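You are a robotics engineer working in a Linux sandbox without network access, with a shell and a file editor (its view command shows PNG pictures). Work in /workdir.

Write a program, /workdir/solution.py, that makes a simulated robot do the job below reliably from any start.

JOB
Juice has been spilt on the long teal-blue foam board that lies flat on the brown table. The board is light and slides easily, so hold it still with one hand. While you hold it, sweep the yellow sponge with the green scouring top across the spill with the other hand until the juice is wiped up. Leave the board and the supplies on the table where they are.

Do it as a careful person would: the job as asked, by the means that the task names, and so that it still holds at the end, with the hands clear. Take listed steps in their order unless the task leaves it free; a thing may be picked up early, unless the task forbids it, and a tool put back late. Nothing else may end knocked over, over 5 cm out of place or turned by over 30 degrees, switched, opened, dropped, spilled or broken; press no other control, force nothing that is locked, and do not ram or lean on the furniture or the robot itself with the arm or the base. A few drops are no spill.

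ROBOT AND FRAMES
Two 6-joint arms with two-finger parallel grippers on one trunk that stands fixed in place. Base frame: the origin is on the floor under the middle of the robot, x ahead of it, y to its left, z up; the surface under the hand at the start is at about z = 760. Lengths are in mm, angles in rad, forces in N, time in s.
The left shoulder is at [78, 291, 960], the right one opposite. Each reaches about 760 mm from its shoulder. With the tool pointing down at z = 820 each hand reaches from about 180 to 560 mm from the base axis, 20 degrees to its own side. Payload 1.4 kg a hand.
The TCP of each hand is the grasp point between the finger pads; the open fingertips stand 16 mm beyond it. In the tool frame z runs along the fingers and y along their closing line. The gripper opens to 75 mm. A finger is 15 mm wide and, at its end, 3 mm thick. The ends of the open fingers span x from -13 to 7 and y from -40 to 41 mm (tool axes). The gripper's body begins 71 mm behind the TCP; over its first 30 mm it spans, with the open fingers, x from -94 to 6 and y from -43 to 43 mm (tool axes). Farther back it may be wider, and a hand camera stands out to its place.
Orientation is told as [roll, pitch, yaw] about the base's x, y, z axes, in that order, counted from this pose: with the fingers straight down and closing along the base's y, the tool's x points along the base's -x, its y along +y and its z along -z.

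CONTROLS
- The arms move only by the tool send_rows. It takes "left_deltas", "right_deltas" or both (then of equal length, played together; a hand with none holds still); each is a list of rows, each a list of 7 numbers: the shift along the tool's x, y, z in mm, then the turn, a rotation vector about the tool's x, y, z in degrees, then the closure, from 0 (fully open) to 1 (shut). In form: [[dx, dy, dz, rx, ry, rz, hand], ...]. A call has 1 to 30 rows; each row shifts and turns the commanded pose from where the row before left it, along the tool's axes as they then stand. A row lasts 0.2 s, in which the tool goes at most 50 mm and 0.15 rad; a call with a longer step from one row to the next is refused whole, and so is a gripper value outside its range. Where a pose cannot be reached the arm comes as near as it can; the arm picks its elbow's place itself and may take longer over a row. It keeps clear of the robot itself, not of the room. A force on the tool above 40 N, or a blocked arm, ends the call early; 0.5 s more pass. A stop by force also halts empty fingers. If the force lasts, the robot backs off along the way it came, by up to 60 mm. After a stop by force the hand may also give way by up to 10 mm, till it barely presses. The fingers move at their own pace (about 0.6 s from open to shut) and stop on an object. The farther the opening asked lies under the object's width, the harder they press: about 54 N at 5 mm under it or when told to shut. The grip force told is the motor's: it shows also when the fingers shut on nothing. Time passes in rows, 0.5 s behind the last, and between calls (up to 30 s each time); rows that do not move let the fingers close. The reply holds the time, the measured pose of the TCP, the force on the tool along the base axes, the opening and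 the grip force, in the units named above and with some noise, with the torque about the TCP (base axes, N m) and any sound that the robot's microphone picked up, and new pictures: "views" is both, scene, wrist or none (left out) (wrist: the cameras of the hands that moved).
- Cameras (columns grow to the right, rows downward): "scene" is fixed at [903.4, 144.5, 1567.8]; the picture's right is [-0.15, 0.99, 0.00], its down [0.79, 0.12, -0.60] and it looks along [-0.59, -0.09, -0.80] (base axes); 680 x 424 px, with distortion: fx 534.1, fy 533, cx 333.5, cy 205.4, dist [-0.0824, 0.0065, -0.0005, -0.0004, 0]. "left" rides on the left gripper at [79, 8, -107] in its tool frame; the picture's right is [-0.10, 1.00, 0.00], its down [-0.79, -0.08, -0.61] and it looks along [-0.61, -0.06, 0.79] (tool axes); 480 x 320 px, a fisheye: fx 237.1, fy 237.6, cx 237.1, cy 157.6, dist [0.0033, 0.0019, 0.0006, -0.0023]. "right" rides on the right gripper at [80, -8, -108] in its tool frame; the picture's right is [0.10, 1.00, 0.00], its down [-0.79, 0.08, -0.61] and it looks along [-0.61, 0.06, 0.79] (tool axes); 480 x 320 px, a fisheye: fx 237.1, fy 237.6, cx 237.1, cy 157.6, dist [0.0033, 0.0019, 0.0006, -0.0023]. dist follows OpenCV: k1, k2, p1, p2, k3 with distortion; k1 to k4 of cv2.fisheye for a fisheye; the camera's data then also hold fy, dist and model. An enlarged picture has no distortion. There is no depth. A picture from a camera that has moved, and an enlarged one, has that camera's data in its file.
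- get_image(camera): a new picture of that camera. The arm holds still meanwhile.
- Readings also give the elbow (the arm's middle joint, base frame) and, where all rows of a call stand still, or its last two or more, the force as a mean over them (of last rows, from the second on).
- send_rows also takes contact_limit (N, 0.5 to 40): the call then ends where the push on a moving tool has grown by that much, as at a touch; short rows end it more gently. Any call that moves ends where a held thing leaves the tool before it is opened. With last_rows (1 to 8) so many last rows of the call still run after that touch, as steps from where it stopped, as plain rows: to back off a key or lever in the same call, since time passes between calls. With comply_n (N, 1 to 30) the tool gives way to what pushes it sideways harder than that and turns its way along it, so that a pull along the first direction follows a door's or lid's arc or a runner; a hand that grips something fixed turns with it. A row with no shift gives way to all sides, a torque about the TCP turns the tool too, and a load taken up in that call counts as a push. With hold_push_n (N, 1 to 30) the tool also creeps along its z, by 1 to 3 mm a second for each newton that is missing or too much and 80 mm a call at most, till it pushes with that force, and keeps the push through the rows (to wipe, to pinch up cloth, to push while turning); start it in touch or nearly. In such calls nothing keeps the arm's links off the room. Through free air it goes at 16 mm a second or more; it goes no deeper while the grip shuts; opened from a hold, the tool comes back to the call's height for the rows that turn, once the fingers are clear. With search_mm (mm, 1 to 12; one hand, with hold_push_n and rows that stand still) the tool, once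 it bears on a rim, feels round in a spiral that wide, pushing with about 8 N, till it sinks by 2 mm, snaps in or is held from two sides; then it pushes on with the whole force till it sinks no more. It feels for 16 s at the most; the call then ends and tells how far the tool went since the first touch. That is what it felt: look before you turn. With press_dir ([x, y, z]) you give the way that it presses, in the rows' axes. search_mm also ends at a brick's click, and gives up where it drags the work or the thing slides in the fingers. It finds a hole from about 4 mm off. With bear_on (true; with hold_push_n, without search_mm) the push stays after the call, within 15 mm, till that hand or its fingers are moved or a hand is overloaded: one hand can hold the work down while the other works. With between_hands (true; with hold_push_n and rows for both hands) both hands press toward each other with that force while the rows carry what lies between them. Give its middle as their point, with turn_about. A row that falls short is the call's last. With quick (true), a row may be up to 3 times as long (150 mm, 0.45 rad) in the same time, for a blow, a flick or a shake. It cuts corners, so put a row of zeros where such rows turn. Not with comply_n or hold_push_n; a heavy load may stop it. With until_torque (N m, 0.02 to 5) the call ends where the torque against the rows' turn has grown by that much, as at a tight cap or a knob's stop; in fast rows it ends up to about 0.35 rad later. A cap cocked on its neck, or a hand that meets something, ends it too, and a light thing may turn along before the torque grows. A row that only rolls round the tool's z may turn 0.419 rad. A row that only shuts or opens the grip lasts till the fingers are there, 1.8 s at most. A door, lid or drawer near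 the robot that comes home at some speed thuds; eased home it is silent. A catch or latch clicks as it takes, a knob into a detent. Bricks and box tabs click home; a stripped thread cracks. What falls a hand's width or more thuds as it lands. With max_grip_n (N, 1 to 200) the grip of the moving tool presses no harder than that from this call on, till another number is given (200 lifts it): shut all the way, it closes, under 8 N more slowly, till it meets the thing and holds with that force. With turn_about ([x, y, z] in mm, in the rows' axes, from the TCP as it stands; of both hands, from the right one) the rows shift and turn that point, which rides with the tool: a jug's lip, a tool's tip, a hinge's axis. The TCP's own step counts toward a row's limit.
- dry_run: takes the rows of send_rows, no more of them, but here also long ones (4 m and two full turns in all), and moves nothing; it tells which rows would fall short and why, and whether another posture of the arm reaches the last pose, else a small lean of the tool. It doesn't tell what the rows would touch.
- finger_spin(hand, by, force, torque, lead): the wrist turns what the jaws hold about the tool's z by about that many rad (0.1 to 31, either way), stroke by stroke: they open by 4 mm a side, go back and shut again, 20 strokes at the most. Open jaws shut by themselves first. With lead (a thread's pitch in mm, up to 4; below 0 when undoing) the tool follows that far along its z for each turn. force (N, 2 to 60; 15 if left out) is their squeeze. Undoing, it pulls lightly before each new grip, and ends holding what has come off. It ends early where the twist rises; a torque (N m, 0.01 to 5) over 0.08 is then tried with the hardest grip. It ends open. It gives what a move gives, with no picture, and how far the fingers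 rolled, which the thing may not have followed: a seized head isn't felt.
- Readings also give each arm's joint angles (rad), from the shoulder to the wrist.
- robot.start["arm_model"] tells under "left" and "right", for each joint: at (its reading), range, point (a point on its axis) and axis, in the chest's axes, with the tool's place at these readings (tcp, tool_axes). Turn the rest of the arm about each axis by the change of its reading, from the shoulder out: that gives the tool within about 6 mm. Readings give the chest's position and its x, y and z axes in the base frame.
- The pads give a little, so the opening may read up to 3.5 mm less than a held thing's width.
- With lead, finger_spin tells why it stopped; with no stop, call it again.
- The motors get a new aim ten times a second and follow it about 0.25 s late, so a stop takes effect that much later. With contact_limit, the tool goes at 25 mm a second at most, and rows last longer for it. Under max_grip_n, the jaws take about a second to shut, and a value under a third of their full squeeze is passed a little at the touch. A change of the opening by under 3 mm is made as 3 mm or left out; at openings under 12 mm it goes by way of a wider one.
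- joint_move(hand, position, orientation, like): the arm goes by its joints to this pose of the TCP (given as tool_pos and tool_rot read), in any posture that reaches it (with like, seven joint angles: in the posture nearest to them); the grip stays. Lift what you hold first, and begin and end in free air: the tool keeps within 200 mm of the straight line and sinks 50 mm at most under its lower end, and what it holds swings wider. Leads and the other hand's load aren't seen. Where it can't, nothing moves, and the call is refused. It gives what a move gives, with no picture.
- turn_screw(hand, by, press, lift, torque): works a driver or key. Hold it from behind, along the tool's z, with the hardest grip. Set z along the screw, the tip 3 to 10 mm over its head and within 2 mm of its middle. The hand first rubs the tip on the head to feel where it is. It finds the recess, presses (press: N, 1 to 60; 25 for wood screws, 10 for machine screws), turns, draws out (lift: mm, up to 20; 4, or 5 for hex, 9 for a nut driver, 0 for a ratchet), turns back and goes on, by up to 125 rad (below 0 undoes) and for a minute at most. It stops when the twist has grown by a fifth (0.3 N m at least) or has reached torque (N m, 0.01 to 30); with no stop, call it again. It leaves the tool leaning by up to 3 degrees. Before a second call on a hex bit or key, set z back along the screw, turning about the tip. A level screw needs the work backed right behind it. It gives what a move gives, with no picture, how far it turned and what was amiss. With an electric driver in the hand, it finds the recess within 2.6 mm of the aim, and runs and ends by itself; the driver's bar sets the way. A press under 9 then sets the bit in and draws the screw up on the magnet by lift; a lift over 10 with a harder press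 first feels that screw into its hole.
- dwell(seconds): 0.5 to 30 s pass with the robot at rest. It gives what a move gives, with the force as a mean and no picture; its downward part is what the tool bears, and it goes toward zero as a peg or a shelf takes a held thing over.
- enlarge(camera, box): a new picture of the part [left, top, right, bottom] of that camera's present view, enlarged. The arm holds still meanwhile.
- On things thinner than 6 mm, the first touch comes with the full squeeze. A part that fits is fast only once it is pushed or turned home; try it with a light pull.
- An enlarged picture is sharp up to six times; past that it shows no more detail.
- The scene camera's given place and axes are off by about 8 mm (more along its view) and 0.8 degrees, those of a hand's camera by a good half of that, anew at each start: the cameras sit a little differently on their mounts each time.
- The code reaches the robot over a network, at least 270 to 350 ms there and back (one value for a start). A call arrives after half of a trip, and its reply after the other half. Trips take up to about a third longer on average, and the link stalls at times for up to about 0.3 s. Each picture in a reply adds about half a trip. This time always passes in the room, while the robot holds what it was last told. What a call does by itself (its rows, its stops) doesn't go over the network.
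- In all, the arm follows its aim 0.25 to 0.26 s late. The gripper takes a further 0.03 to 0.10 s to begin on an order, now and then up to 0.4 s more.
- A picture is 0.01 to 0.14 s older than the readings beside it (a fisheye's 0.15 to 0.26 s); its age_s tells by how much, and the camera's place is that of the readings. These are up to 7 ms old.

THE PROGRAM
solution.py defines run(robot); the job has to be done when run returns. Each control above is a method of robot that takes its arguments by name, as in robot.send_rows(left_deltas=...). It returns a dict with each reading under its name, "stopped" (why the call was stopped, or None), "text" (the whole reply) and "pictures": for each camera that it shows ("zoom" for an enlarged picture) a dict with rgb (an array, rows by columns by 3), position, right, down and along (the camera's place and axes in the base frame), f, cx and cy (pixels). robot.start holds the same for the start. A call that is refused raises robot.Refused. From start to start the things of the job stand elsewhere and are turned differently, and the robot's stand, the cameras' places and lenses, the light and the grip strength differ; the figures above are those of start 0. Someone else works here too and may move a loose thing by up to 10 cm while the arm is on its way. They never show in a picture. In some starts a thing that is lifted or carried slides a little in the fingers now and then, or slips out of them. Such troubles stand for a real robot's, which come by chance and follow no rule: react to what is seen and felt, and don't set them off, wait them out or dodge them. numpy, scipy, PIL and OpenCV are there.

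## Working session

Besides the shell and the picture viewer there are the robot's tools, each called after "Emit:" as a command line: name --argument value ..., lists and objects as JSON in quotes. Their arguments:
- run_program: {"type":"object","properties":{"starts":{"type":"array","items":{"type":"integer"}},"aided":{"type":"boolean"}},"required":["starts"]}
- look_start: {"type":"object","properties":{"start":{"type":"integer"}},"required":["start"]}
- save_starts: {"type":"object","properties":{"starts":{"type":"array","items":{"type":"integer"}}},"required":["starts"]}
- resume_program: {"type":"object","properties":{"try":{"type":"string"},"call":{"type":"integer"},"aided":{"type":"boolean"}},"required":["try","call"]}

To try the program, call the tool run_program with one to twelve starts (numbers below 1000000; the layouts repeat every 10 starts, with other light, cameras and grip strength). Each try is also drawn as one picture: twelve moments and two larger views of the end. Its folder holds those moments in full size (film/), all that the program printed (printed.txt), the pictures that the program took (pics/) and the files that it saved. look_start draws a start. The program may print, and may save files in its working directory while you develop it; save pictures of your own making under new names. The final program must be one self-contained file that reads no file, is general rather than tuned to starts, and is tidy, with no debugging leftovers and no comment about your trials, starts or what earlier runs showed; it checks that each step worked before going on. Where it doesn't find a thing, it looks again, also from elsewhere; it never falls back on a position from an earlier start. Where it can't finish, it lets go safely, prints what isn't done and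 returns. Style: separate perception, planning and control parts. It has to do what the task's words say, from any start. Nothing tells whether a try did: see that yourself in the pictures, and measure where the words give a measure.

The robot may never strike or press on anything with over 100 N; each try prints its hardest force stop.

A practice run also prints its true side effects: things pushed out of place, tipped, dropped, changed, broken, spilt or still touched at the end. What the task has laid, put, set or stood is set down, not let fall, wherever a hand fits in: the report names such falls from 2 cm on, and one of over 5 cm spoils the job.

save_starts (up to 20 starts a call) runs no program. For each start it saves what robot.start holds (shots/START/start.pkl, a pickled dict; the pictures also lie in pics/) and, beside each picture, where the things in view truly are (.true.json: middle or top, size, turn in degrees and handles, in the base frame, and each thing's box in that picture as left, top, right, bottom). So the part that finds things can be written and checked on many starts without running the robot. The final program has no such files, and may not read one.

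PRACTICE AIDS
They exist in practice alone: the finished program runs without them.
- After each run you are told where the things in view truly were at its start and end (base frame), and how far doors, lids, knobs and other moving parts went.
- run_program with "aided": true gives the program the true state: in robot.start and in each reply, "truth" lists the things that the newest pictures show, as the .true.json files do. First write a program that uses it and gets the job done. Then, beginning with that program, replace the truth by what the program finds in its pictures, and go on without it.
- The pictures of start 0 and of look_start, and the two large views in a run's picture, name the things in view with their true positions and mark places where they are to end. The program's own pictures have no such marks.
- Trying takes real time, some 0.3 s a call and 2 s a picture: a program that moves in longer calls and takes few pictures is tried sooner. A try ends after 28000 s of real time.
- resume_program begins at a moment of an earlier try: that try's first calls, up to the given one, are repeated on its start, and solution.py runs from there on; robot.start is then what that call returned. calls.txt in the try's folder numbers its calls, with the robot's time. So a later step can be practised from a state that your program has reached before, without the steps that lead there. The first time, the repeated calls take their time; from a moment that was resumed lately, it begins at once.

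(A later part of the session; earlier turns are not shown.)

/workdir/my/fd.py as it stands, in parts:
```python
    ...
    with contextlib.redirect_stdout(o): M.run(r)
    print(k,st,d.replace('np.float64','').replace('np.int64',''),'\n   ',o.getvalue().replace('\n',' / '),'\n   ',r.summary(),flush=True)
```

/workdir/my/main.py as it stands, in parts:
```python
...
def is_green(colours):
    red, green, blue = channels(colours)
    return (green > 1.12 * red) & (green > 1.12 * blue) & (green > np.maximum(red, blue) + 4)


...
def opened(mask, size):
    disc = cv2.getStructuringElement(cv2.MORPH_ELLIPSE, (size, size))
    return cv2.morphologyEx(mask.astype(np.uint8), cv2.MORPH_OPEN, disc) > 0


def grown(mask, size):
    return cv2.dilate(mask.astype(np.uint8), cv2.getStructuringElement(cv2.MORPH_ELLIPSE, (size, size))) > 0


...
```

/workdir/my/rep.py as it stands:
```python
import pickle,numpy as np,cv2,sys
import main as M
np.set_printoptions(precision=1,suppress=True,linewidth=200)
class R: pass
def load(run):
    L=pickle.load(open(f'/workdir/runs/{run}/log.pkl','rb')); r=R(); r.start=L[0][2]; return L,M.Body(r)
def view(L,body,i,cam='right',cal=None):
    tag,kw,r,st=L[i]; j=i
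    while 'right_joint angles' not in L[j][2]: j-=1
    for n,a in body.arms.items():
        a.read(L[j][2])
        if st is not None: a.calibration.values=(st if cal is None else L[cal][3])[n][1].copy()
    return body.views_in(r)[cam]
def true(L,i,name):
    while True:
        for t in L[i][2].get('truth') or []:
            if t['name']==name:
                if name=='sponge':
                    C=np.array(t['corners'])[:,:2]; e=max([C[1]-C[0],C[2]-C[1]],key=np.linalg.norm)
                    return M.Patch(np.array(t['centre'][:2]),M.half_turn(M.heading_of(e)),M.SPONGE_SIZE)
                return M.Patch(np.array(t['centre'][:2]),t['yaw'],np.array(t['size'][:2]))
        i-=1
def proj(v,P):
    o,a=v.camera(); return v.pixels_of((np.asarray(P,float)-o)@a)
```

Emit:
run_program --starts '[10,11,12,13,14,15,16,17,18,19,0,7]' --aided true

```text
start 10: the program ran to its end; ended at 202 s after 78 calls; force stops 0; side effects: none; picture: runs/008_start10/film.png
truly, at the start (base frame, mm): teal foam board middle [371.0, 86.0, 762.0], turned 83.0 degrees; sponge middle [607.0, -74.0, 776.0]; chalk box middle [618.0, 459.0, 950.0], turned 70.0 degrees; chalk box middle [625.0, 485.0, 999.0], turned 74.0 degrees; staple box middle [625.0, 490.0, 1045.0], turned 74.0 degrees; dish soap bottle middle [615.0, 35.0, 889.0], turned 68.0 degrees; grey sticker box middle [420.0, 770.0, 840.0], turned 75.0 degrees; chalk box middle [652.0, 551.0, 950.0], turned 70.0 degrees; masking tape roll middle [530.0, -475.0, 1039.0], turned 90.0 degrees; tissue case middle [635.0, 505.0, 842.0], turned 70.0 degrees; tall brown box middle [540.0, -470.0, 887.0], turned 80.0 degrees; paper plate pack middle [350.0, -545.0, 895.0], turned 90.0 degrees
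truly, at the end (base frame, mm): teal foam board middle [373.0, 86.0, 762.0], turned 83.0 degrees; sponge middle [607.0, -74.0, 776.0]; dish soap bottle middle [624.0, 35.0, 889.0], turned 80.0 degrees; crayon multipack middle [760.0, -5.0, 817.0], turned 84.0 degrees; dish soap bottle middle [625.0, 255.0, 889.0], turned 62.0 degrees; pencil box middle [732.0, -242.0, 830.0], turned 87.0 degrees; dish soap bottle middle [650.0, 155.0, 889.0], turned 70.0 degrees; chalk box middle [618.0, 459.0, 950.0], turned 70.0 degrees; pencil box middle [811.0, -246.0, 830.0], turned 87.0 degrees; dish soap bottle middle [695.0, 325.0, 889.0], turned 65.0 degrees; chalk box middle [625.0, 485.0, 999.0], turned 74.0 degrees; tissue case middle [635.0, 505.0, 842.0], turned 70.0 degrees; white card divider middle [800.0, -349.0, 842.0], turned 87.0 degrees; staple box middle [625.0, 490.0, 1045.0], turned 74.0 degrees; pencil box middle [890.0, -250.0, 830.0], turned 87.0 degrees; tall brown box middle [540.0, -470.0, 887.0], turned 80.0 degrees
Trying again: the sponge is no longer where it was seen
Trying again: the sponge is no longer where it was seen
Trying again: the sponge is no longer where it was seen
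Trying again: the sponge is no longer where it was seen
Trying again: the sponge is no longer where it was seen
Trying again: the sponge is no longer where it was seen
Trying again: the sponge is no longer where it was seen
Trying again: the sponge is no longer where it was seen
Trying again: the sponge is no longer where it was seen
Trying again: a finger came down on top of the sponge
Not done: the juice is not seen to be wiped up.

start 11: the program ran to its end; ended at 76 s after 22 calls; force stops 0; side effects: none; picture: runs/008_start11/film.png
truly, at the start (base frame, mm): teal foam board middle [320.0, 150.0, 762.0], turned 90.0 degrees; sponge middle [509.0, -257.0, 776.0]; tall brown box middle [490.0, -420.0, 887.0], turned 80.0 degrees; dish soap bottle middle [565.0, 85.0, 889.0], turned 68.0 degrees; masking tape roll middle [480.0, -425.0, 1039.0], turned 90.0 degrees; dish soap bottle middle [600.0, 205.0, 889.0], turned 70.0 degrees; paper plate pack middle [300.0, -495.0, 895.0], turned 90.0 degrees; pencil box middle [682.0, -192.0, 830.0], turned 87.0 degrees; dish soap bottle middle [575.0, 305.0, 889.0], turned 62.0 degrees; pencil box middle [761.0, -196.0, 830.0], turned 87.0 degrees; white card divider middle [750.0, -299.0, 842.0], turned 87.0 degrees; crayon multipack middle [710.0, 45.0, 817.0], turned 84.0 degrees; dish soap bottle middle [645.0, 375.0, 889.0], turned 65.0 degrees; lavender stick box right flap middle [582.0, -540.0, 1037.0], turned to 12.0 degrees (shut -88.0, open 60.0)
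truly, at the end (base frame, mm): teal foam board middle [320.0, 153.0, 762.0], turned 90.0 degrees; sponge middle [506.0, -260.0, 776.0]; dish soap bottle middle [565.0, 85.0, 889.0], turned 68.0 degrees; dish soap bottle middle [575.0, 305.0, 889.0], turned 62.0 degrees; chalk box middle [568.0, 509.0, 950.0], turned 70.0 degrees; dish soap bottle middle [600.0, 205.0, 889.0], turned 70.0 degrees; dish soap bottle middle [645.0, 375.0, 889.0], turned 65.0 degrees; chalk box middle [575.0, 535.0, 999.0], turned 74.0 degrees; tissue case middle [585.0, 555.0, 842.0], turned 70.0 degrees; staple box middle [575.0, 540.0, 1045.0], turned 74.0 degrees; crayon multipack middle [710.0, 45.0, 817.0], turned 84.0 degrees; chalk box middle [602.0, 601.0, 950.0], turned 70.0 degrees; pencil box middle [682.0, -192.0, 830.0], turned 87.0 degrees
truly, parts that move: lavender stick box right flap turns from -88 (shut) to 60 (open) degrees: 12 at the start, 12 to 12 on the way, 12 at the end
The juice is wiped up and the sponge is back in its place.

start 12: the program ran to its end; ended at 80 s after 23 calls; force stops 0; side effects: none; picture: runs/008_start12/film.png
truly, at the start (base frame, mm): teal foam board middle [370.0, 200.0, 762.0], turned 90.0 degrees; sponge middle [554.0, -139.0, 776.0]; dish soap bottle middle [615.0, 135.0, 889.0], turned 68.0 degrees; tall brown box middle [540.0, -370.0, 887.0], turned 80.0 degrees; paper plate pack middle [350.0, -445.0, 895.0], turned 90.0 degrees; masking tape roll middle [530.0, -375.0, 1039.0], turned 90.0 degrees; dish soap bottle middle [650.0, 255.0, 889.0], turned 70.0 degrees; dish soap bottle middle [625.0, 355.0, 889.0], turned 62.0 degrees; pencil box middle [732.0, -142.0, 830.0], turned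 87.0 degrees
truly, at the end (base frame, mm): teal foam board middle [372.0, 202.0, 762.0], turned 90.0 degrees; sponge middle [552.0, -133.0, 776.0]; dish soap bottle middle [615.0, 135.0, 889.0], turned 68.0 degrees; dish soap bottle middle [625.0, 355.0, 889.0], turned 62.0 degrees; dish soap bottle middle [650.0, 255.0, 889.0], turned 70.0 degrees; chalk box middle [618.0, 559.0, 950.0], turned 70.0 degrees; dish soap bottle middle [695.0, 425.0, 889.0], turned 65.0 degrees; tissue case middle [635.0, 605.0, 842.0], turned 70.0 degrees; chalk box middle [625.0, 585.0, 999.0], turned 74.0 degrees; staple box middle [625.0, 590.0, 1045.0], turned 74.0 degrees; crayon multipack middle [760.0, 95.0, 817.0], turned 84.0 degrees; chalk box middle [652.0, 651.0, 950.0], turned 70.0 degrees; pencil box middle [732.0, -142.0, 830.0], turned 87.0 degrees
truly, parts that move: lavender stick box right flap turns from -88 (shut) to 60 (open) degrees: 12 at the start, 12 to 12 on the way, 12 at the end
The juice is wiped up and the sponge is back in its place.

start 13: the program ran to its end; ended at 84 s after 23 calls; force stops 0; side effects: none; picture: runs/008_start13/film.png
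truly, at the start (base frame, mm): teal foam board middle [370.0, 150.0, 762.0], turned 90.0 degrees; sponge middle [523.0, -231.0, 776.0]; masking tape roll middle [530.0, -425.0, 1039.0], turned 90.0 degrees; dish soap bottle middle [615.0, 85.0, 889.0], turned 68.0 degrees; tall brown box middle [540.0, -420.0, 887.0], turned 80.0 degrees; paper plate pack middle [350.0, -495.0, 895.0], turned 90.0 degrees; dish soap bottle middle [650.0, 205.0, 889.0], turned 70.0 degrees
truly, at the end (base frame, mm): teal foam board middle [371.0, 151.0, 762.0], turned 90.0 degrees; sponge middle [525.0, -232.0, 776.0]; dish soap bottle middle [615.0, 85.0, 889.0], turned 68.0 degrees; dish soap bottle middle [625.0, 305.0, 889.0], turned 62.0 degrees; chalk box middle [618.0, 509.0, 950.0], turned 70.0 degrees; dish soap bottle middle [650.0, 205.0, 889.0], turned 70.0 degrees; dish soap bottle middle [695.0, 375.0, 889.0], turned 65.0 degrees; chalk box middle [625.0, 535.0, 999.0], turned 74.0 degrees; tissue case middle [635.0, 555.0, 842.0], turned 70.0 degrees; staple box middle [625.0, 540.0, 1045.0], turned 74.0 degrees; crayon multipack middle [760.0, 45.0, 817.0], turned 84.0 degrees; chalk box middle [652.0, 601.0, 950.0], turned 70.0 degrees; pencil box middle [732.0, -192.0, 830.0], turned 87.0 degrees
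truly, parts that move: lavender stick box right flap turns from -88 (shut) to 60 (open) degrees: 12 at the start, 12 to 12 on the way, 12 at the end
The juice is wiped up and the sponge is back in its place.

start 14: the program ran to its end; ended at 72 s after 22 calls; force stops 0; side effects: none; picture: runs/008_start14/film.png
truly, at the start (base frame, mm): teal foam board middle [370.0, 150.0, 762.0], turned 90.0 degrees; sponge middle [624.0, -29.0, 776.0]; dish soap bottle middle [615.0, 85.0, 889.0], turned 68.0 degrees; dish soap bottle middle [650.0, 205.0, 889.0], turned 70.0 degrees; dish soap bottle middle [625.0, 305.0, 889.0], turned 62.0 degrees; tall brown box middle [540.0, -420.0, 887.0], turned 80.0 degrees; masking tape roll middle [530.0, -425.0, 1039.0], turned 90.0 degrees; paper plate pack middle [350.0, -495.0, 895.0], turned 90.0 degrees; pencil box middle [732.0, -192.0, 830.0], turned 87.0 degrees
truly, at the end (base frame, mm): teal foam board middle [371.0, 152.0, 762.0], turned 90.0 degrees; sponge middle [623.0, -27.0, 776.0]; dish soap bottle middle [615.0, 85.0, 889.0], turned 68.0 degrees; dish soap bottle middle [625.0, 305.0, 889.0], turned 62.0 degrees; dish soap bottle middle [650.0, 205.0, 889.0], turned 70.0 degrees; chalk box middle [618.0, 509.0, 950.0], turned 70.0 degrees; dish soap bottle middle [695.0, 375.0, 889.0], turned 65.0 degrees; chalk box middle [625.0, 535.0, 999.0], turned 74.0 degrees; tissue case middle [635.0, 555.0, 842.0], turned 70.0 degrees; staple box middle [625.0, 540.0, 1045.0], turned 74.0 degrees; crayon multipack middle [760.0, 45.0, 817.0], turned 84.0 degrees; chalk box middle [652.0, 601.0, 950.0], turned 70.0 degrees; pencil box middle [732.0, -192.0, 830.0], turned 87.0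 degrees
The juice is wiped up and the sponge is back in its place.

start 15: the program ran to its end; ended at 72 s after 22 calls; force stops 0; side effects: none; picture: runs/008_start15/film.png
truly, at the start (base frame, mm): teal foam board middle [370.0, 100.0, 762.0], turned 90.0 degrees; sponge middle [572.0, -150.0, 776.0]; dish soap bottle middle [625.0, 255.0, 889.0], turned 62.0 degrees; dish soap bottle middle [615.0, 35.0, 889.0], turned 68.0 degrees; dish soap bottle middle [650.0, 155.0, 889.0], turned 70.0 degrees; dish soap bottle middle [695.0, 325.0, 889.0], turned 65.0 degrees; chalk box middle [618.0, 459.0, 950.0], turned 70.0 degrees; masking tape roll middle [530.0, -475.0, 1039.0], turned 90.0 degrees; chalk box middle [625.0, 485.0, 999.0], turned 74.0 degrees; tall brown box middle [540.0, -470.0, 887.0], turned 80.0 degrees; paper plate pack middle [350.0, -545.0, 895.0], turned 90.0 degrees; staple box middle [625.0, 490.0, 1045.0], turned 74.0 degrees; tissue case middle [635.0, 505.0, 842.0], turned 70.0 degrees
truly, at the end (base frame, mm): teal foam board middle [371.0, 102.0, 762.0], turned 90.0 degrees; sponge middle [568.0, -154.0, 776.0]; dish soap bottle middle [615.0, 35.0, 889.0], turned 68.0 degrees; dish soap bottle middle [625.0, 255.0, 889.0], turned 62.0 degrees; dish soap bottle middle [650.0, 155.0, 889.0], turned 70.0 degrees; chalk box middle [618.0, 459.0, 950.0], turned 70.0 degrees; dish soap bottle middle [695.0, 325.0, 889.0], turned 65.0 degrees; chalk box middle [625.0, 485.0, 999.0], turned 74.0 degrees; tissue case middle [635.0, 505.0, 842.0], turned 70.0 degrees; staple box middle [625.0, 490.0, 1045.0], turned 74.0 degrees; crayon multipack middle [760.0, -5.0, 817.0], turned 84.0 degrees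; chalk box middle [652.0, 551.0, 950.0], turned 70.0 degrees; pencil box middle [732.0, -242.0, 830.0], turned 87.0 degrees
The juice is wiped up and the sponge is back in its place.

start 16: the program ran to its end; ended at 87 s after 24 calls; force stops 0; side effects: none; picture: runs/008_start16/film.png
truly, at the start (base frame, mm): teal foam board middle [311.0, 216.0, 762.0], turned 89.0 degrees; sponge middle [487.0, -205.0, 776.0]; dish soap bottle middle [565.0, 135.0, 889.0], turned 68.0 degrees; dish soap bottle middle [600.0, 255.0, 889.0], turned 70.0 degrees; dish soap bottle middle [575.0, 355.0, 889.0], turned 62.0 degrees; masking tape roll middle [480.0, -375.0, 1039.0], turned 90.0 degrees; dish soap bottle middle [645.0, 425.0, 889.0], turned 65.0 degrees; paper plate pack middle [300.0, -445.0, 895.0], turned 90.0 degrees; tall brown box middle [490.0, -370.0, 887.0], turned 80.0 degrees; crayon multipack middle [710.0, 95.0, 817.0], turned 84.0 degrees; chalk box middle [568.0, 559.0, 950.0], turned 70.0 degrees; chalk box middle [575.0, 585.0, 999.0], turned 74.0 degrees
truly, at the end (base frame, mm): teal foam board middle [311.0, 218.0, 762.0], turned 89.0 degrees; sponge middle [490.0, -206.0, 776.0]; dish soap bottle middle [565.0, 135.0, 889.0], turned 68.0 degrees; dish soap bottle middle [575.0, 355.0, 889.0], turned 62.0 degrees; chalk box middle [568.0, 559.0, 950.0], turned 70.0 degrees; dish soap bottle middle [600.0, 255.0, 889.0], turned 70.0 degrees; dish soap bottle middle [645.0, 425.0, 889.0], turned 65.0 degrees; tissue case middle [585.0, 605.0, 842.0], turned 70.0 degrees; chalk box middle [575.0, 585.0, 999.0], turned 74.0 degrees; staple box middle [575.0, 590.0, 1045.0], turned 74.0 degrees; chalk box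 middle [602.0, 651.0, 950.0], turned 70.0 degrees; crayon multipack middle [710.0, 95.0, 817.0], turned 84.0 degrees; pencil box middle [682.0, -142.0, 830.0], turned 87.0 degrees
The juice is wiped up and the sponge is back in its place.

start 17: the program ran to its end; ended at 73 s after 22 calls; force stops 0; side effects: none; picture: runs/008_start17/film.png
truly, at the start (base frame, mm): teal foam board middle [370.0, 150.0, 762.0], turned 90.0 degrees; sponge middle [497.0, -220.0, 776.0]; dish soap bottle middle [615.0, 85.0, 889.0], turned 68.0 degrees; dish soap bottle middle [650.0, 205.0, 889.0], turned 70.0 degrees; dish soap bottle middle [625.0, 305.0, 889.0], turned 62.0 degrees; masking tape roll middle [530.0, -425.0, 1039.0], turned 90.0 degrees; paper plate pack middle [350.0, -495.0, 895.0], turned 90.0 degrees; tall brown box middle [540.0, -420.0, 887.0], turned 80.0 degrees; dish soap bottle middle [695.0, 375.0, 889.0], turned 65.0 degrees; chalk box middle [618.0, 509.0, 950.0], turned 70.0 degrees; crayon multipack middle [760.0, 45.0, 817.0], turned 84.0 degrees
truly, at the end (base frame, mm): teal foam board middle [371.0, 151.0, 762.0], turned 90.0 degrees; sponge middle [495.0, -219.0, 776.0]; dish soap bottle middle [615.0, 85.0, 889.0], turned 68.0 degrees; dish soap bottle middle [625.0, 305.0, 889.0], turned 62.0 degrees; dish soap bottle middle [650.0, 205.0, 889.0], turned 70.0 degrees; chalk box middle [618.0, 509.0, 950.0], turned 70.0 degrees; dish soap bottle middle [695.0, 375.0, 889.0], turned 65.0 degrees; chalk box middle [625.0, 535.0, 999.0], turned 74.0 degrees; tissue case middle [635.0, 555.0, 842.0], turned 70.0 degrees; staple box middle [625.0, 540.0, 1045.0], turned 74.0 degrees; crayon multipack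 middle [760.0, 45.0, 817.0], turned 84.0 degrees; chalk box middle [652.0, 601.0, 950.0], turned 70.0 degrees; pencil box middle [732.0, -192.0, 830.0], turned 87.0 degrees
truly, parts that move: lavender stick box right flap turns from -88 (shut) to 60 (open) degrees: 12 at the start, 12 to 12 on the way, 12 at the end
The juice is wiped up and the sponge is back in its place.

start 18: the program ran to its end; ended at 72 s after 22 calls; force stops 0; side effects: none; picture: runs/008_start18/film.png
truly, at the start (base frame, mm): teal foam board middle [370.0, 150.0, 762.0], turned 90.0 degrees; sponge middle [568.0, -98.0, 776.0]; dish soap bottle middle [625.0, 305.0, 889.0], turned 62.0 degrees; dish soap bottle middle [615.0, 85.0, 889.0], turned 68.0 degrees; dish soap bottle middle [650.0, 205.0, 889.0], turned 70.0 degrees; chalk box middle [618.0, 509.0, 950.0], turned 70.0 degrees; tall brown box middle [540.0, -420.0, 887.0], turned 80.0 degrees; masking tape roll middle [530.0, -425.0, 1039.0], turned 90.0 degrees; dish soap bottle middle [695.0, 375.0, 889.0], turned 65.0 degrees; paper plate pack middle [350.0, -495.0, 895.0], turned 90.0 degrees; chalk box middle [625.0, 535.0, 999.0], turned 74.0 degrees; staple box middle [625.0, 540.0, 1045.0], turned 74.0 degrees; pencil box middle [732.0, -192.0, 830.0], turned 87.0 degrees
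truly, at the end (base frame, mm): teal foam board middle [371.0, 150.0, 762.0], turned 90.0 degrees; sponge middle [565.0, -97.0, 776.0]; dish soap bottle middle [615.0, 85.0, 889.0], turned 68.0 degrees; dish soap bottle middle [625.0, 305.0, 889.0], turned 62.0 degrees; dish soap bottle middle [650.0, 205.0, 889.0], turned 70.0 degrees; chalk box middle [618.0, 509.0, 950.0], turned 70.0 degrees; dish soap bottle middle [695.0, 375.0, 889.0], turned 65.0 degrees; chalk box middle [625.0, 535.0, 999.0], turned 74.0 degrees; tissue case middle [635.0, 555.0, 842.0], turned 70.0 degrees; staple box middle [625.0, 540.0, 1045.0], turned 74.0 degrees; crayon multipack middle [760.0, 45.0, 817.0], turned 84.0 degrees; chalk box middle [652.0, 601.0, 950.0], turned 70.0 degrees; pencil box middle [732.0, -192.0, 830.0], turned 87.0 degrees
The juice is wiped up and the sponge is back in its place.

start 19: the program ran to its end; ended at 72 s after 23 calls; force stops 0; side effects: none; picture: runs/008_start19/film.png
truly, at the start (base frame, mm): teal foam board middle [420.0, 100.0, 762.0], turned 90.0 degrees; sponge middle [650.0, -76.0, 776.0]; dish soap bottle middle [665.0, 35.0, 889.0], turned 68.0 degrees; dish soap bottle middle [675.0, 255.0, 889.0], turned 62.0 degrees; dish soap bottle middle [700.0, 155.0, 889.0], turned 70.0 degrees; paper plate pack middle [400.0, -545.0, 895.0], turned 90.0 degrees; masking tape roll middle [580.0, -475.0, 1039.0], turned 90.0 degrees
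truly, at the end (base frame, mm): teal foam board middle [421.0, 100.0, 762.0], turned 90.0 degrees; sponge middle [650.0, -75.0, 776.0]; dish soap bottle middle [665.0, 35.0, 889.0], turned 68.0 degrees; dish soap bottle middle [675.0, 255.0, 889.0], turned 62.0 degrees; dish soap bottle middle [700.0, 155.0, 889.0], turned 70.0 degrees; chalk box middle [668.0, 459.0, 950.0], turned 70.0 degrees; dish soap bottle middle [745.0, 325.0, 889.0], turned 65.0 degrees; chalk box middle [675.0, 485.0, 999.0], turned 74.0 degrees; tissue case middle [685.0, 505.0, 842.0], turned 70.0 degrees; staple box middle [675.0, 490.0, 1045.0], turned 74.0 degrees; crayon multipack middle [810.0, -5.0, 817.0], turned 84.0 degrees; chalk box middle [702.0, 551.0, 950.0], turned 70.0 degrees; pencil box middle [782.0, -242.0, 830.0], turned 87.0 degrees
The juice is wiped up and the sponge is back in its place.

start 0: the program ran to its end; ended at 71 s after 22 calls; force stops 0; side effects: none; picture: runs/008_start0/film.png
truly, at the start (base frame, mm): teal foam board middle [371.0, 86.0, 762.0], turned 83.0 degrees; sponge middle [607.0, -74.0, 776.0]; dish soap bottle middle [615.0, 35.0, 889.0], turned 68.0 degrees; dish soap bottle middle [625.0, 255.0, 889.0], turned 62.0 degrees; dish soap bottle middle [650.0, 155.0, 889.0], turned 70.0 degrees; masking tape roll middle [530.0, -475.0, 1039.0], turned 90.0 degrees; tall brown box middle [540.0, -470.0, 887.0], turned 80.0 degrees; paper plate pack middle [350.0, -545.0, 895.0], turned 90.0 degrees; chalk box middle [618.0, 459.0, 950.0], turned 70.0 degrees
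truly, at the end (base frame, mm): teal foam board middle [372.0, 85.0, 762.0], turned 83.0 degrees; sponge middle [612.0, -72.0, 776.0]; dish soap bottle middle [625.0, 255.0, 889.0], turned 62.0 degrees; dish soap bottle middle [615.0, 35.0, 889.0], turned 68.0 degrees; dish soap bottle middle [650.0, 155.0, 889.0], turned 70.0 degrees; dish soap bottle middle [695.0, 325.0, 889.0], turned 65.0 degrees; chalk box middle [618.0, 459.0, 950.0], turned 70.0 degrees; tissue case middle [635.0, 505.0, 842.0], turned 70.0 degrees; chalk box middle [625.0, 485.0, 999.0], turned 74.0 degrees; staple box middle [625.0, 490.0, 1045.0], turned 74.0 degrees; crayon multipack middle [760.0, -5.0, 817.0], turned 84.0 degrees; chalk box middle [652.0, 551.0, 950.0], turned 70.0 degrees; pencil box middle [732.0, -242.0, 830.0], turned 87.0 degrees; tall brown box middle [540.0, -470.0, 887.0], turned 80.0 degrees
The juice is wiped up and the sponge is back in its place.

start 7: the program ran to its end; ended at 68 s after 22 calls; force stops 0; side effects: none; picture: runs/008_start7/film.png
truly, at the start (base frame, mm): teal foam board middle [370.0, 150.0, 762.0], turned 90.0 degrees; sponge middle [497.0, -220.0, 776.0]; dish soap bottle middle [615.0, 85.0, 889.0], turned 68.0 degrees; dish soap bottle middle [650.0, 205.0, 889.0], turned 70.0 degrees; dish soap bottle middle [625.0, 305.0, 889.0], turned 62.0 degrees; masking tape roll middle [530.0, -425.0, 1039.0], turned 90.0 degrees; paper plate pack middle [350.0, -495.0, 895.0], turned 90.0 degrees
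truly, at the end (base frame, mm): teal foam board middle [371.0, 151.0, 762.0], turned 90.0 degrees; sponge middle [499.0, -222.0, 776.0]; dish soap bottle middle [615.0, 85.0, 889.0], turned 68.0 degrees; dish soap bottle middle [625.0, 305.0, 889.0], turned 62.0 degrees; dish soap bottle middle [650.0, 205.0, 889.0], turned 70.0 degrees; chalk box middle [618.0, 509.0, 950.0], turned 70.0 degrees; dish soap bottle middle [695.0, 375.0, 889.0], turned 65.0 degrees; chalk box middle [625.0, 535.0, 999.0], turned 74.0 degrees; tissue case middle [635.0, 555.0, 842.0], turned 70.0 degrees; staple box middle [625.0, 540.0, 1045.0], turned 74.0 degrees; crayon multipack middle [760.0, 45.0, 817.0], turned 84.0 degrees; chalk box middle [652.0, 601.0, 950.0], turned 70.0 degrees; pencil box middle [732.0, -192.0, 830.0], turned 87.0 degrees
truly, parts that move: lavender stick box right flap turns from -88 (shut) to 60 (open) degrees: 12 at the start, 12 to 12 on the way, 12 at the end
The juice is wiped up and the sponge is back in its place.
```

```bash
cd /workdir; grep -v "find_board\|fingertip" runs/008_start10/trace.txt | sed 's/np.float64//g; s/size=(\[93., 63.\]), //; s/take_sponge\///' | cut -c1-215 | head -48; ls runs/008_start10/pics | head -20; cat my/sheet.py
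```

```text
      find_sponge (0.0s) -> (Sponge(centre=([609.1, -74.2]), heading=(9.420973958300564), top=(793.9782555632121)), np.False_)
      find_sponge (0.0s) -> (Sponge(centre=([612.8, -74.5]), heading=(9.002333362695893), top=(795.8342623678029)), np.True_)
      find_sponge (0.0s) -> (Sponge(centre=([611. , -77.7]), heading=(6.156835897155972), top=(793.1695718859387)), np.False_)
      find_spill (0.0s) -> Patch(centre=([412.5, -20.8]), heading=(83.23043766739893), size=([64., 66.]))
  1    3.3 survey                       l n11 goal[394.8 260.2 871.    0.    0.    0. ] meas[394.  260.5 869.8  -0.3   0.   -0.1] F[-3.8  1.2  0.3] gap 75.1 gf 0.1 hold None 
  1    3.3 survey                       r n11 goal[ 312.2 -100.3  905.    38.4    0.     0. ] meas[ 310.  -101.4  902.8   38.3   -0.7   -0.2] F[1.1 0.1 2.5] gap 75.1 gf 0.1 hold None 
      find_spill (0.0s) -> Patch(centre=([411.2, -14.1]), heading=(82.99801704352502), size=([58., 64.]))
  2    6.9 hold_board                   l n 9 goal[394.9 264.  777.    0.    0.    0. ] meas[395.3 265.1 781.    0.5  -0.3   0.2] F[-0.7  0.6  4.5] gap 75.1 gf 0.0 hold None 
  3    9.3 hold_board                   l n 8 goal[394.9 264.  777.    0.    0.    0. ] meas[395.  265.  779.2   0.5  -0.4   0.1] F[-2.1 -0.1 15.6] gap 74.8 gf 0.0 hold 15 
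      find_spill (0.0s) -> Patch(centre=([412.3, -13.2]), heading=(82.99801704352502), size=([60., 66.]))
  5   13.2 look_for_sponge  r n12 goal[ 438.4  -81.2 1015.     2.2   25.     0. ] meas[ 437.7  -80.6 1017.6    2.4   25.4    0.4] F[-4.2 -2.9 -3.6] gap 75.1 gf 0.0 hold 15 
      find_sponge (0.0s) -> (Sponge(centre=([594.9, -71.3]), heading=(8.288180785630104), top=(795.8204958747851)), np.True_)
      plan_trip (0.3s) -> Plan(take=Grip(flip=0.0, tilt=42, roll=5, behind=22.5), wipe_heading=(36.504141421333244), leave=Grip(flip=0.0, tilt=42, roll=5, behind=22.5))
  6   16.8 take_sponge                  r n 8 goal[516.8 -88.3 853.7   8.3  42.    5. ] meas[517.5 -88.8 853.2   8.4  41.8   4.8] F[2.1 1.6 2.6] gap 75.1 gf 0.1 hold 15 
  7   18.3 line_up          r n 3 goal[516.8 -88.3 853.7   8.3  42.    5. ] meas[517.8 -88.6 853.4   8.3  41.9   4.9] F[-0.1  1.1  2. ] gap 75.1 gf 0.1 hold 15 
      find_sponge (0.1s) -> (Sponge(centre=([599.8, -68.3]), heading=(8.00789448086941), top=(795.7415219194328)), np.True_)
  8   20.8 line_up          r n 7 goal[549.9 -78.1 821.7   8.   42.    5. ] meas[550.9 -77.6 822.9   8.1  42.3   5.2] F[-2.4 -0.8  1. ] gap 75.1 gf 0.1 hold 15 
      find_sponge (0.1s) -> (Sponge(centre=([602.2, -68. ]), heading=(7.867558440679744), top=(795.2196709721825)), np.True_)
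  9   23.0 line_up          r n 5 goal[566.3 -74.3 805.1   7.9  42.    5. ] meas[565.8 -74.5 804.5   7.8  42.    5.1] F[-5.4 -1.6  1.7] gap 75.1 gf 0.0 hold 15 
      find_sponge (0.1s) -> (Sponge(centre=([603.7, -67.7]), heading=(8.681899224358602), top=(795.0350671508272)), np.True_)
 10   25.1 line_up          r n 5 goal[581.5 -71.1 789.6   8.7  42.    5. ] meas[582.4 -71.  790.    8.5  41.8   4.8] F[-6.7 -2.8  2.2] gap 75.1 gf 0.1 hold 15 
      find_sponge (0.1s) -> (Sponge(centre=([629.3, -59.5]), heading=(87.87704741733359), top=(785.6011622193411)), np.False_)
 11   28.9 recover                      r n13 goal[528.3 -84.4 851.8   8.5  41.8   4.8] meas[528.7 -85.5 850.8   8.5  41.8   4.8] F[ 6.8  2.1 -0.8] gap 75.1 gf 0.1 hold 15 
 12   31.9 look_for_sponge  r n10 goal[ 455.   -68.3 1015.     2.9   25.     0. ] meas[ 455.8  -67.2 1015.9    2.8   25.     0. ] F[-3.6 -4.9 -3.2] gap 75.1 gf 0.1 hold 15 
      find_sponge (0.0s) -> (Sponge(centre=([598. , -33.3]), heading=(7.4963814595302125), top=(799.0337838237843)), np.True_)
      plan_trip (0.4s) -> Plan(take=Grip(flip=0.0, tilt=42, roll=9, behind=22.5), wipe_heading=(36.74566926617429), leave=Grip(flip=0.0, tilt=42, roll=9, behind=22.5))
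 13   36.1 take_sponge                  r n 8 goal[517.5 -54.5 859.5   7.5  42.    9. ] meas[516.9 -56.4 858.8   7.3  41.6   8.7] F[0.8 2.1 2.2] gap 75.1 gf 0.1 hold 15 
 14   37.5 line_up          r n 3 goal[517.5 -54.5 859.5   7.5  42.    9. ] meas[516.9 -56.4 858.8   7.3  41.6   8.7] F[-0.4  1.1  1. ] gap 75.1 gf 0.1 hold 15 
      find_sponge (0.1s) -> (Sponge(centre=([604.1, -42.3]), heading=(8.366069739782048), top=(803.9689994658739)), np.True_)
 15   40.0 line_up          r n 7 goal[552.  -55.4 832.4   8.4  42.    9. ] meas[551.8 -56.  831.4   8.2  42.2   9. ] F[-4.6 -1.2  1.6] gap 75.1 gf 0.0 hold 15 
      find_sponge (0.1s) -> (Sponge(centre=([605. , -43.9]), heading=(7.916178604209051), top=(804.8247177389101)), np.True_)
 16   42.1 line_up          r n 5 goal[566.9 -52.1 817.3   7.9  42.    9. ] meas[566.1 -51.9 817.6   8.4  41.9   9.1] F[-4.9 -1.   1.9] gap 75.1 gf 0.0 hold 15 
      find_sponge (0.1s) -> (Sponge(centre=([604. , -44.9]), heading=(8.48236408115676), top=(804.9998056792261)), np.True_)
 17   44.3 line_up          r n 5 goal[581.7 -48.3 799.6   8.5  42.    9. ] meas[584.6 -48.6 801.1   8.1  42.3   9.1] F[-5.3 -1.7  1.4] gap 75.1 gf 0.0 hold 15 
      find_sponge (0.1s) -> (Sponge(centre=([623.9, -38. ]), heading=(85.5298472905638), top=(796.6593461242373)), np.False_)
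 18   48.1 recover                      r n13 goal[537.1 -64.  854.5   8.1  42.3   9.1] meas[538.3 -63.3 854.    7.9  42.3   9.1] F[ 5.5  2.5 -1.9] gap 75.1 gf 0.2 hold 15 
 19   50.8 look_for_sponge  r n 9 goal[ 450.   -53.  1015.     4.9   25.     0. ] meas[ 449.4  -49.3 1012.5    4.7   25.2    0.1] F[2.  0.4 0.1] gap 75.1 gf 0.0 hold 15 
      find_sponge (0.0s) -> (Sponge(centre=([599.7, -69. ]), heading=(8.18405671903561), top=(797.4145684148162)), np.True_)
      plan_trip (0.4s) -> Plan(take=Grip(flip=0.0, tilt=42, roll=9, behind=22.5), wipe_heading=(36.24675528208857), leave=Grip(flip=0.0, tilt=42, roll=9, behind=22.5))
 20   54.2 take_sponge                  r n 5 goal[519.4 -91.1 857.9   8.2  42.    9. ] meas[519.4 -94.3 859.3   8.3  41.8   8.6] F[2.7 1.3 0.7] gap 75.1 gf 0.1 hold 15 
 21   55.7 line_up          r n 3 goal[519.4 -91.1 857.9   8.2  42.    9. ] meas[519.6 -95.3 858.3   8.3  41.7   8.5] F[-1.   0.2  1.8] gap 75.1 gf 0.0 hold 15 
      find_sponge (0.1s) -> (Sponge(centre=([602.6, -69.9]), heading=(8.264874516761424), top=(796.3905990558421)), np.True_)
 22   58.1 line_up          r n 7 goal[550.5 -82.9 824.9   8.3  42.    9. ] meas[550.3 -82.4 826.7   8.4  42.    9.1] F[-4.9 -2.1  1. ] gap 75.1 gf 0.1 hold 15 
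      find_sponge (0.1s) -> (Sponge(centre=([605. , -69.3]), heading=(7.63140905278901), top=(795.7543110211917)), np.True_)
 23   60.2 line_up          r n 5 goal[566.9 -77.3 808.2   7.6  42.    9. ] meas[569.2 -76.6 810.6   7.5  42.5   9.4] F[-6.  -0.9  1. ] gap 75.1 gf 0.1 hold 15 
      find_sponge (0.1s) -> (Sponge(centre=([604.5, -69.2]), heading=(8.512135453251489), top=(795.5813678266926)), np.True_)
 24   62.4 line_up          r n 5 goal[582.2 -72.5 790.2   8.5  42.    9. ] meas[580.6 -73.1 788.6   8.2  41.8   8.9] F[-4.4 -0.9  1.3] gap 75.1 gf 0.1 hold 15 
      find_sponge (0.2s) -> (Sponge(centre=([607.8, -68.1]), heading=(8.13678755133239), top=(791.5335509729244)), np.False_)
000_left.json
000_left.png
000_right.json
000_right.png
000_scene.json
000_scene.png
001_left.json
001_left.png
001_right.json
001_right.png
001_scene.json
001_scene.png
005_right.json
005_right.png
006_right.json
006_right.png
009_right.json
009_right.png
010_right.json
010_right.png
import sys,glob
from PIL import Image, ImageDraw
def sheet(files,out='my/a.png',cols=4,w=480,gamma=0.8):
    ims=[Image.open(f).convert('RGB') for f in files]
    h=int(w*2/3); im=Image.new('RGB',(w*min(cols,len(ims)),h*((len(ims)+cols-1)//cols)))
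    for i,(a,f) in enumerate(zip(ims,files)):
        a=a.resize((w,h)).point(lambda v:int(255*(v/255)**gamma)); ImageDraw.Draw(a).text((3,3),'/'.join(f.split('/')[-3:]),fill=(255,255,0))
        im.paste(a,((i%cols)*w,(i//cols)*h))
    im.save(out)
if __name__=='__main__':
    sheet([f for p in sys.argv[1:] for f in sorted(glob.glob(p))])
```

```bash
cd /workdir; cat > my/zs.py <<'E'
import sys,glob,cv2,numpy as np,pickle
ims=[]
for run in sorted(glob.glob(f'/workdir/runs/{sys.argv[1]}_*')):
    L=pickle.load(open(run+'/log.pkl','rb'))
    z=[r['pictures']['zoom']['rgb'] for t,k,r,s in L if 'zoom' in r.get('pictures',{})]
    im=cv2.resize(z[0],(390,250)) if z else np.zeros((250,390,3),np.uint8)
    cv2.putText(im,run.split('_')[-1],(5,20),0,.7,(255,255,255),2); ims.append(im)
while len(ims)%4: ims.append(0*ims[0])
cv2.imwrite('/workdir/my/b.png',np.vstack([np.hstack(ims[i:i+4]) for i in range(0,len(ims),4)])[...,::-1])
E
python3 my/zs.py 008
```

```text
(no output)
```

View /workdir/my/b.png

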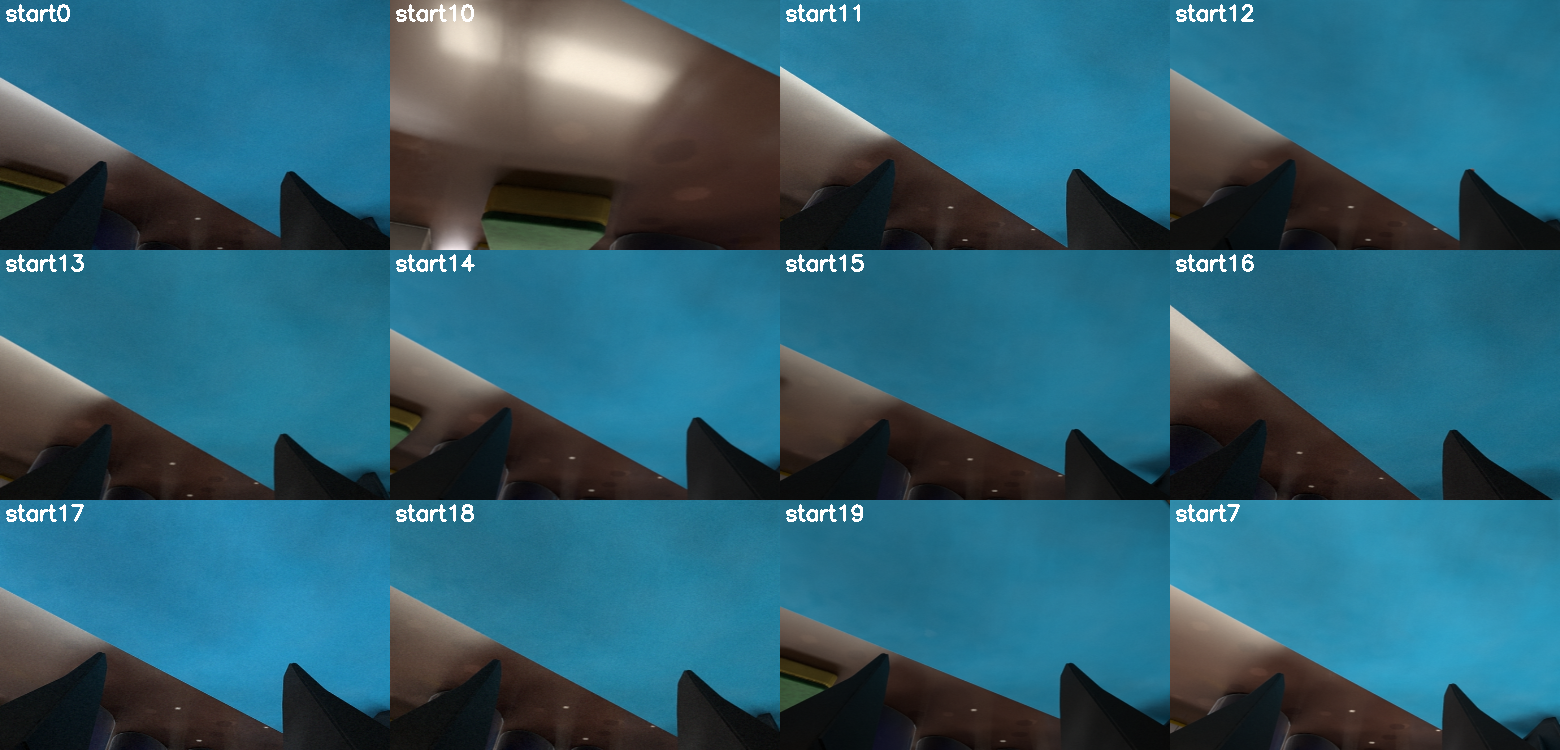

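```bash
cd /workdir; cat > my/c17.py <<'E'
from rep import *
ims=[]
for run,idx in (('008_start10',(8,9,10,24)),('008_start0',(8,9,10,5))):
    L,b=load(run); B=true(L,0,'teal foam board')
    for i in idx:
        v=view(L,b,i); im=(255*(L[i][2]['pictures']['right']['rgb']/255)**.6).astype(np.uint8).copy()
        g=M.opened(M.is_green(v.colours),3); e=g&~M.opened(g,1)|(M.grown(g,3)&~g); im[e]=(255,0,0); ims.append(im)
        if i in(10,24): print(run,i,[v.colours[r,240].round() for r in range(70,240,12)])
cv2.imwrite('my/a.png',np.vstack([np.hstack(ims[:4]),np.hstack(ims[4:])])[...,::-1])
E
python3 my/c17.py | sed 's/array//g; s/, dtype=float32//g'
```

```text
008_start10 10 [([76., 55., 44.]), ([35., 23., 12.]), ([22., 14.,  6.]), ([35., 24.,  7.]), ([46., 36., 14.]), ([48., 39., 15.]), ([31., 26., 10.]), ([ 5., 16.,  7.]), ([104., 116.,  95.]), ([93., 90., 79.]), ([106.,  97.,  89.]), ([105.,  96.,  87.]), ([109., 102.,  95.]), ([109., 103.,  95.]), ([106., 100.,  94.])]
008_start10 24 [([87., 63., 52.]), ([61., 41., 28.]), ([30., 20.,  7.]), ([38., 27.,  9.]), ([52., 40., 15.]), ([58., 46., 18.]), ([64., 51., 22.]), ([ 6., 18.,  7.]), ([123., 137., 113.]), ([116., 117., 100.]), ([123., 113., 104.]), ([123., 113., 103.]), ([124., 116., 108.]), ([125., 118., 110.]), ([123., 117., 110.])]
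008_start0 10 [([72., 57., 51.]), ([29., 20., 11.]), ([22., 14.,  7.]), ([36., 27., 11.]), ([42., 36., 14.]), ([47., 40., 17.]), ([ 7., 10.,  3.]), ([25., 43., 27.]), ([102., 119., 106.]), ([85., 85., 82.]), ([94., 92., 91.]), ([90., 89., 88.]), ([ 98., 100.,  98.]), ([ 98., 100.,  99.]), ([96., 99., 97.])]
```

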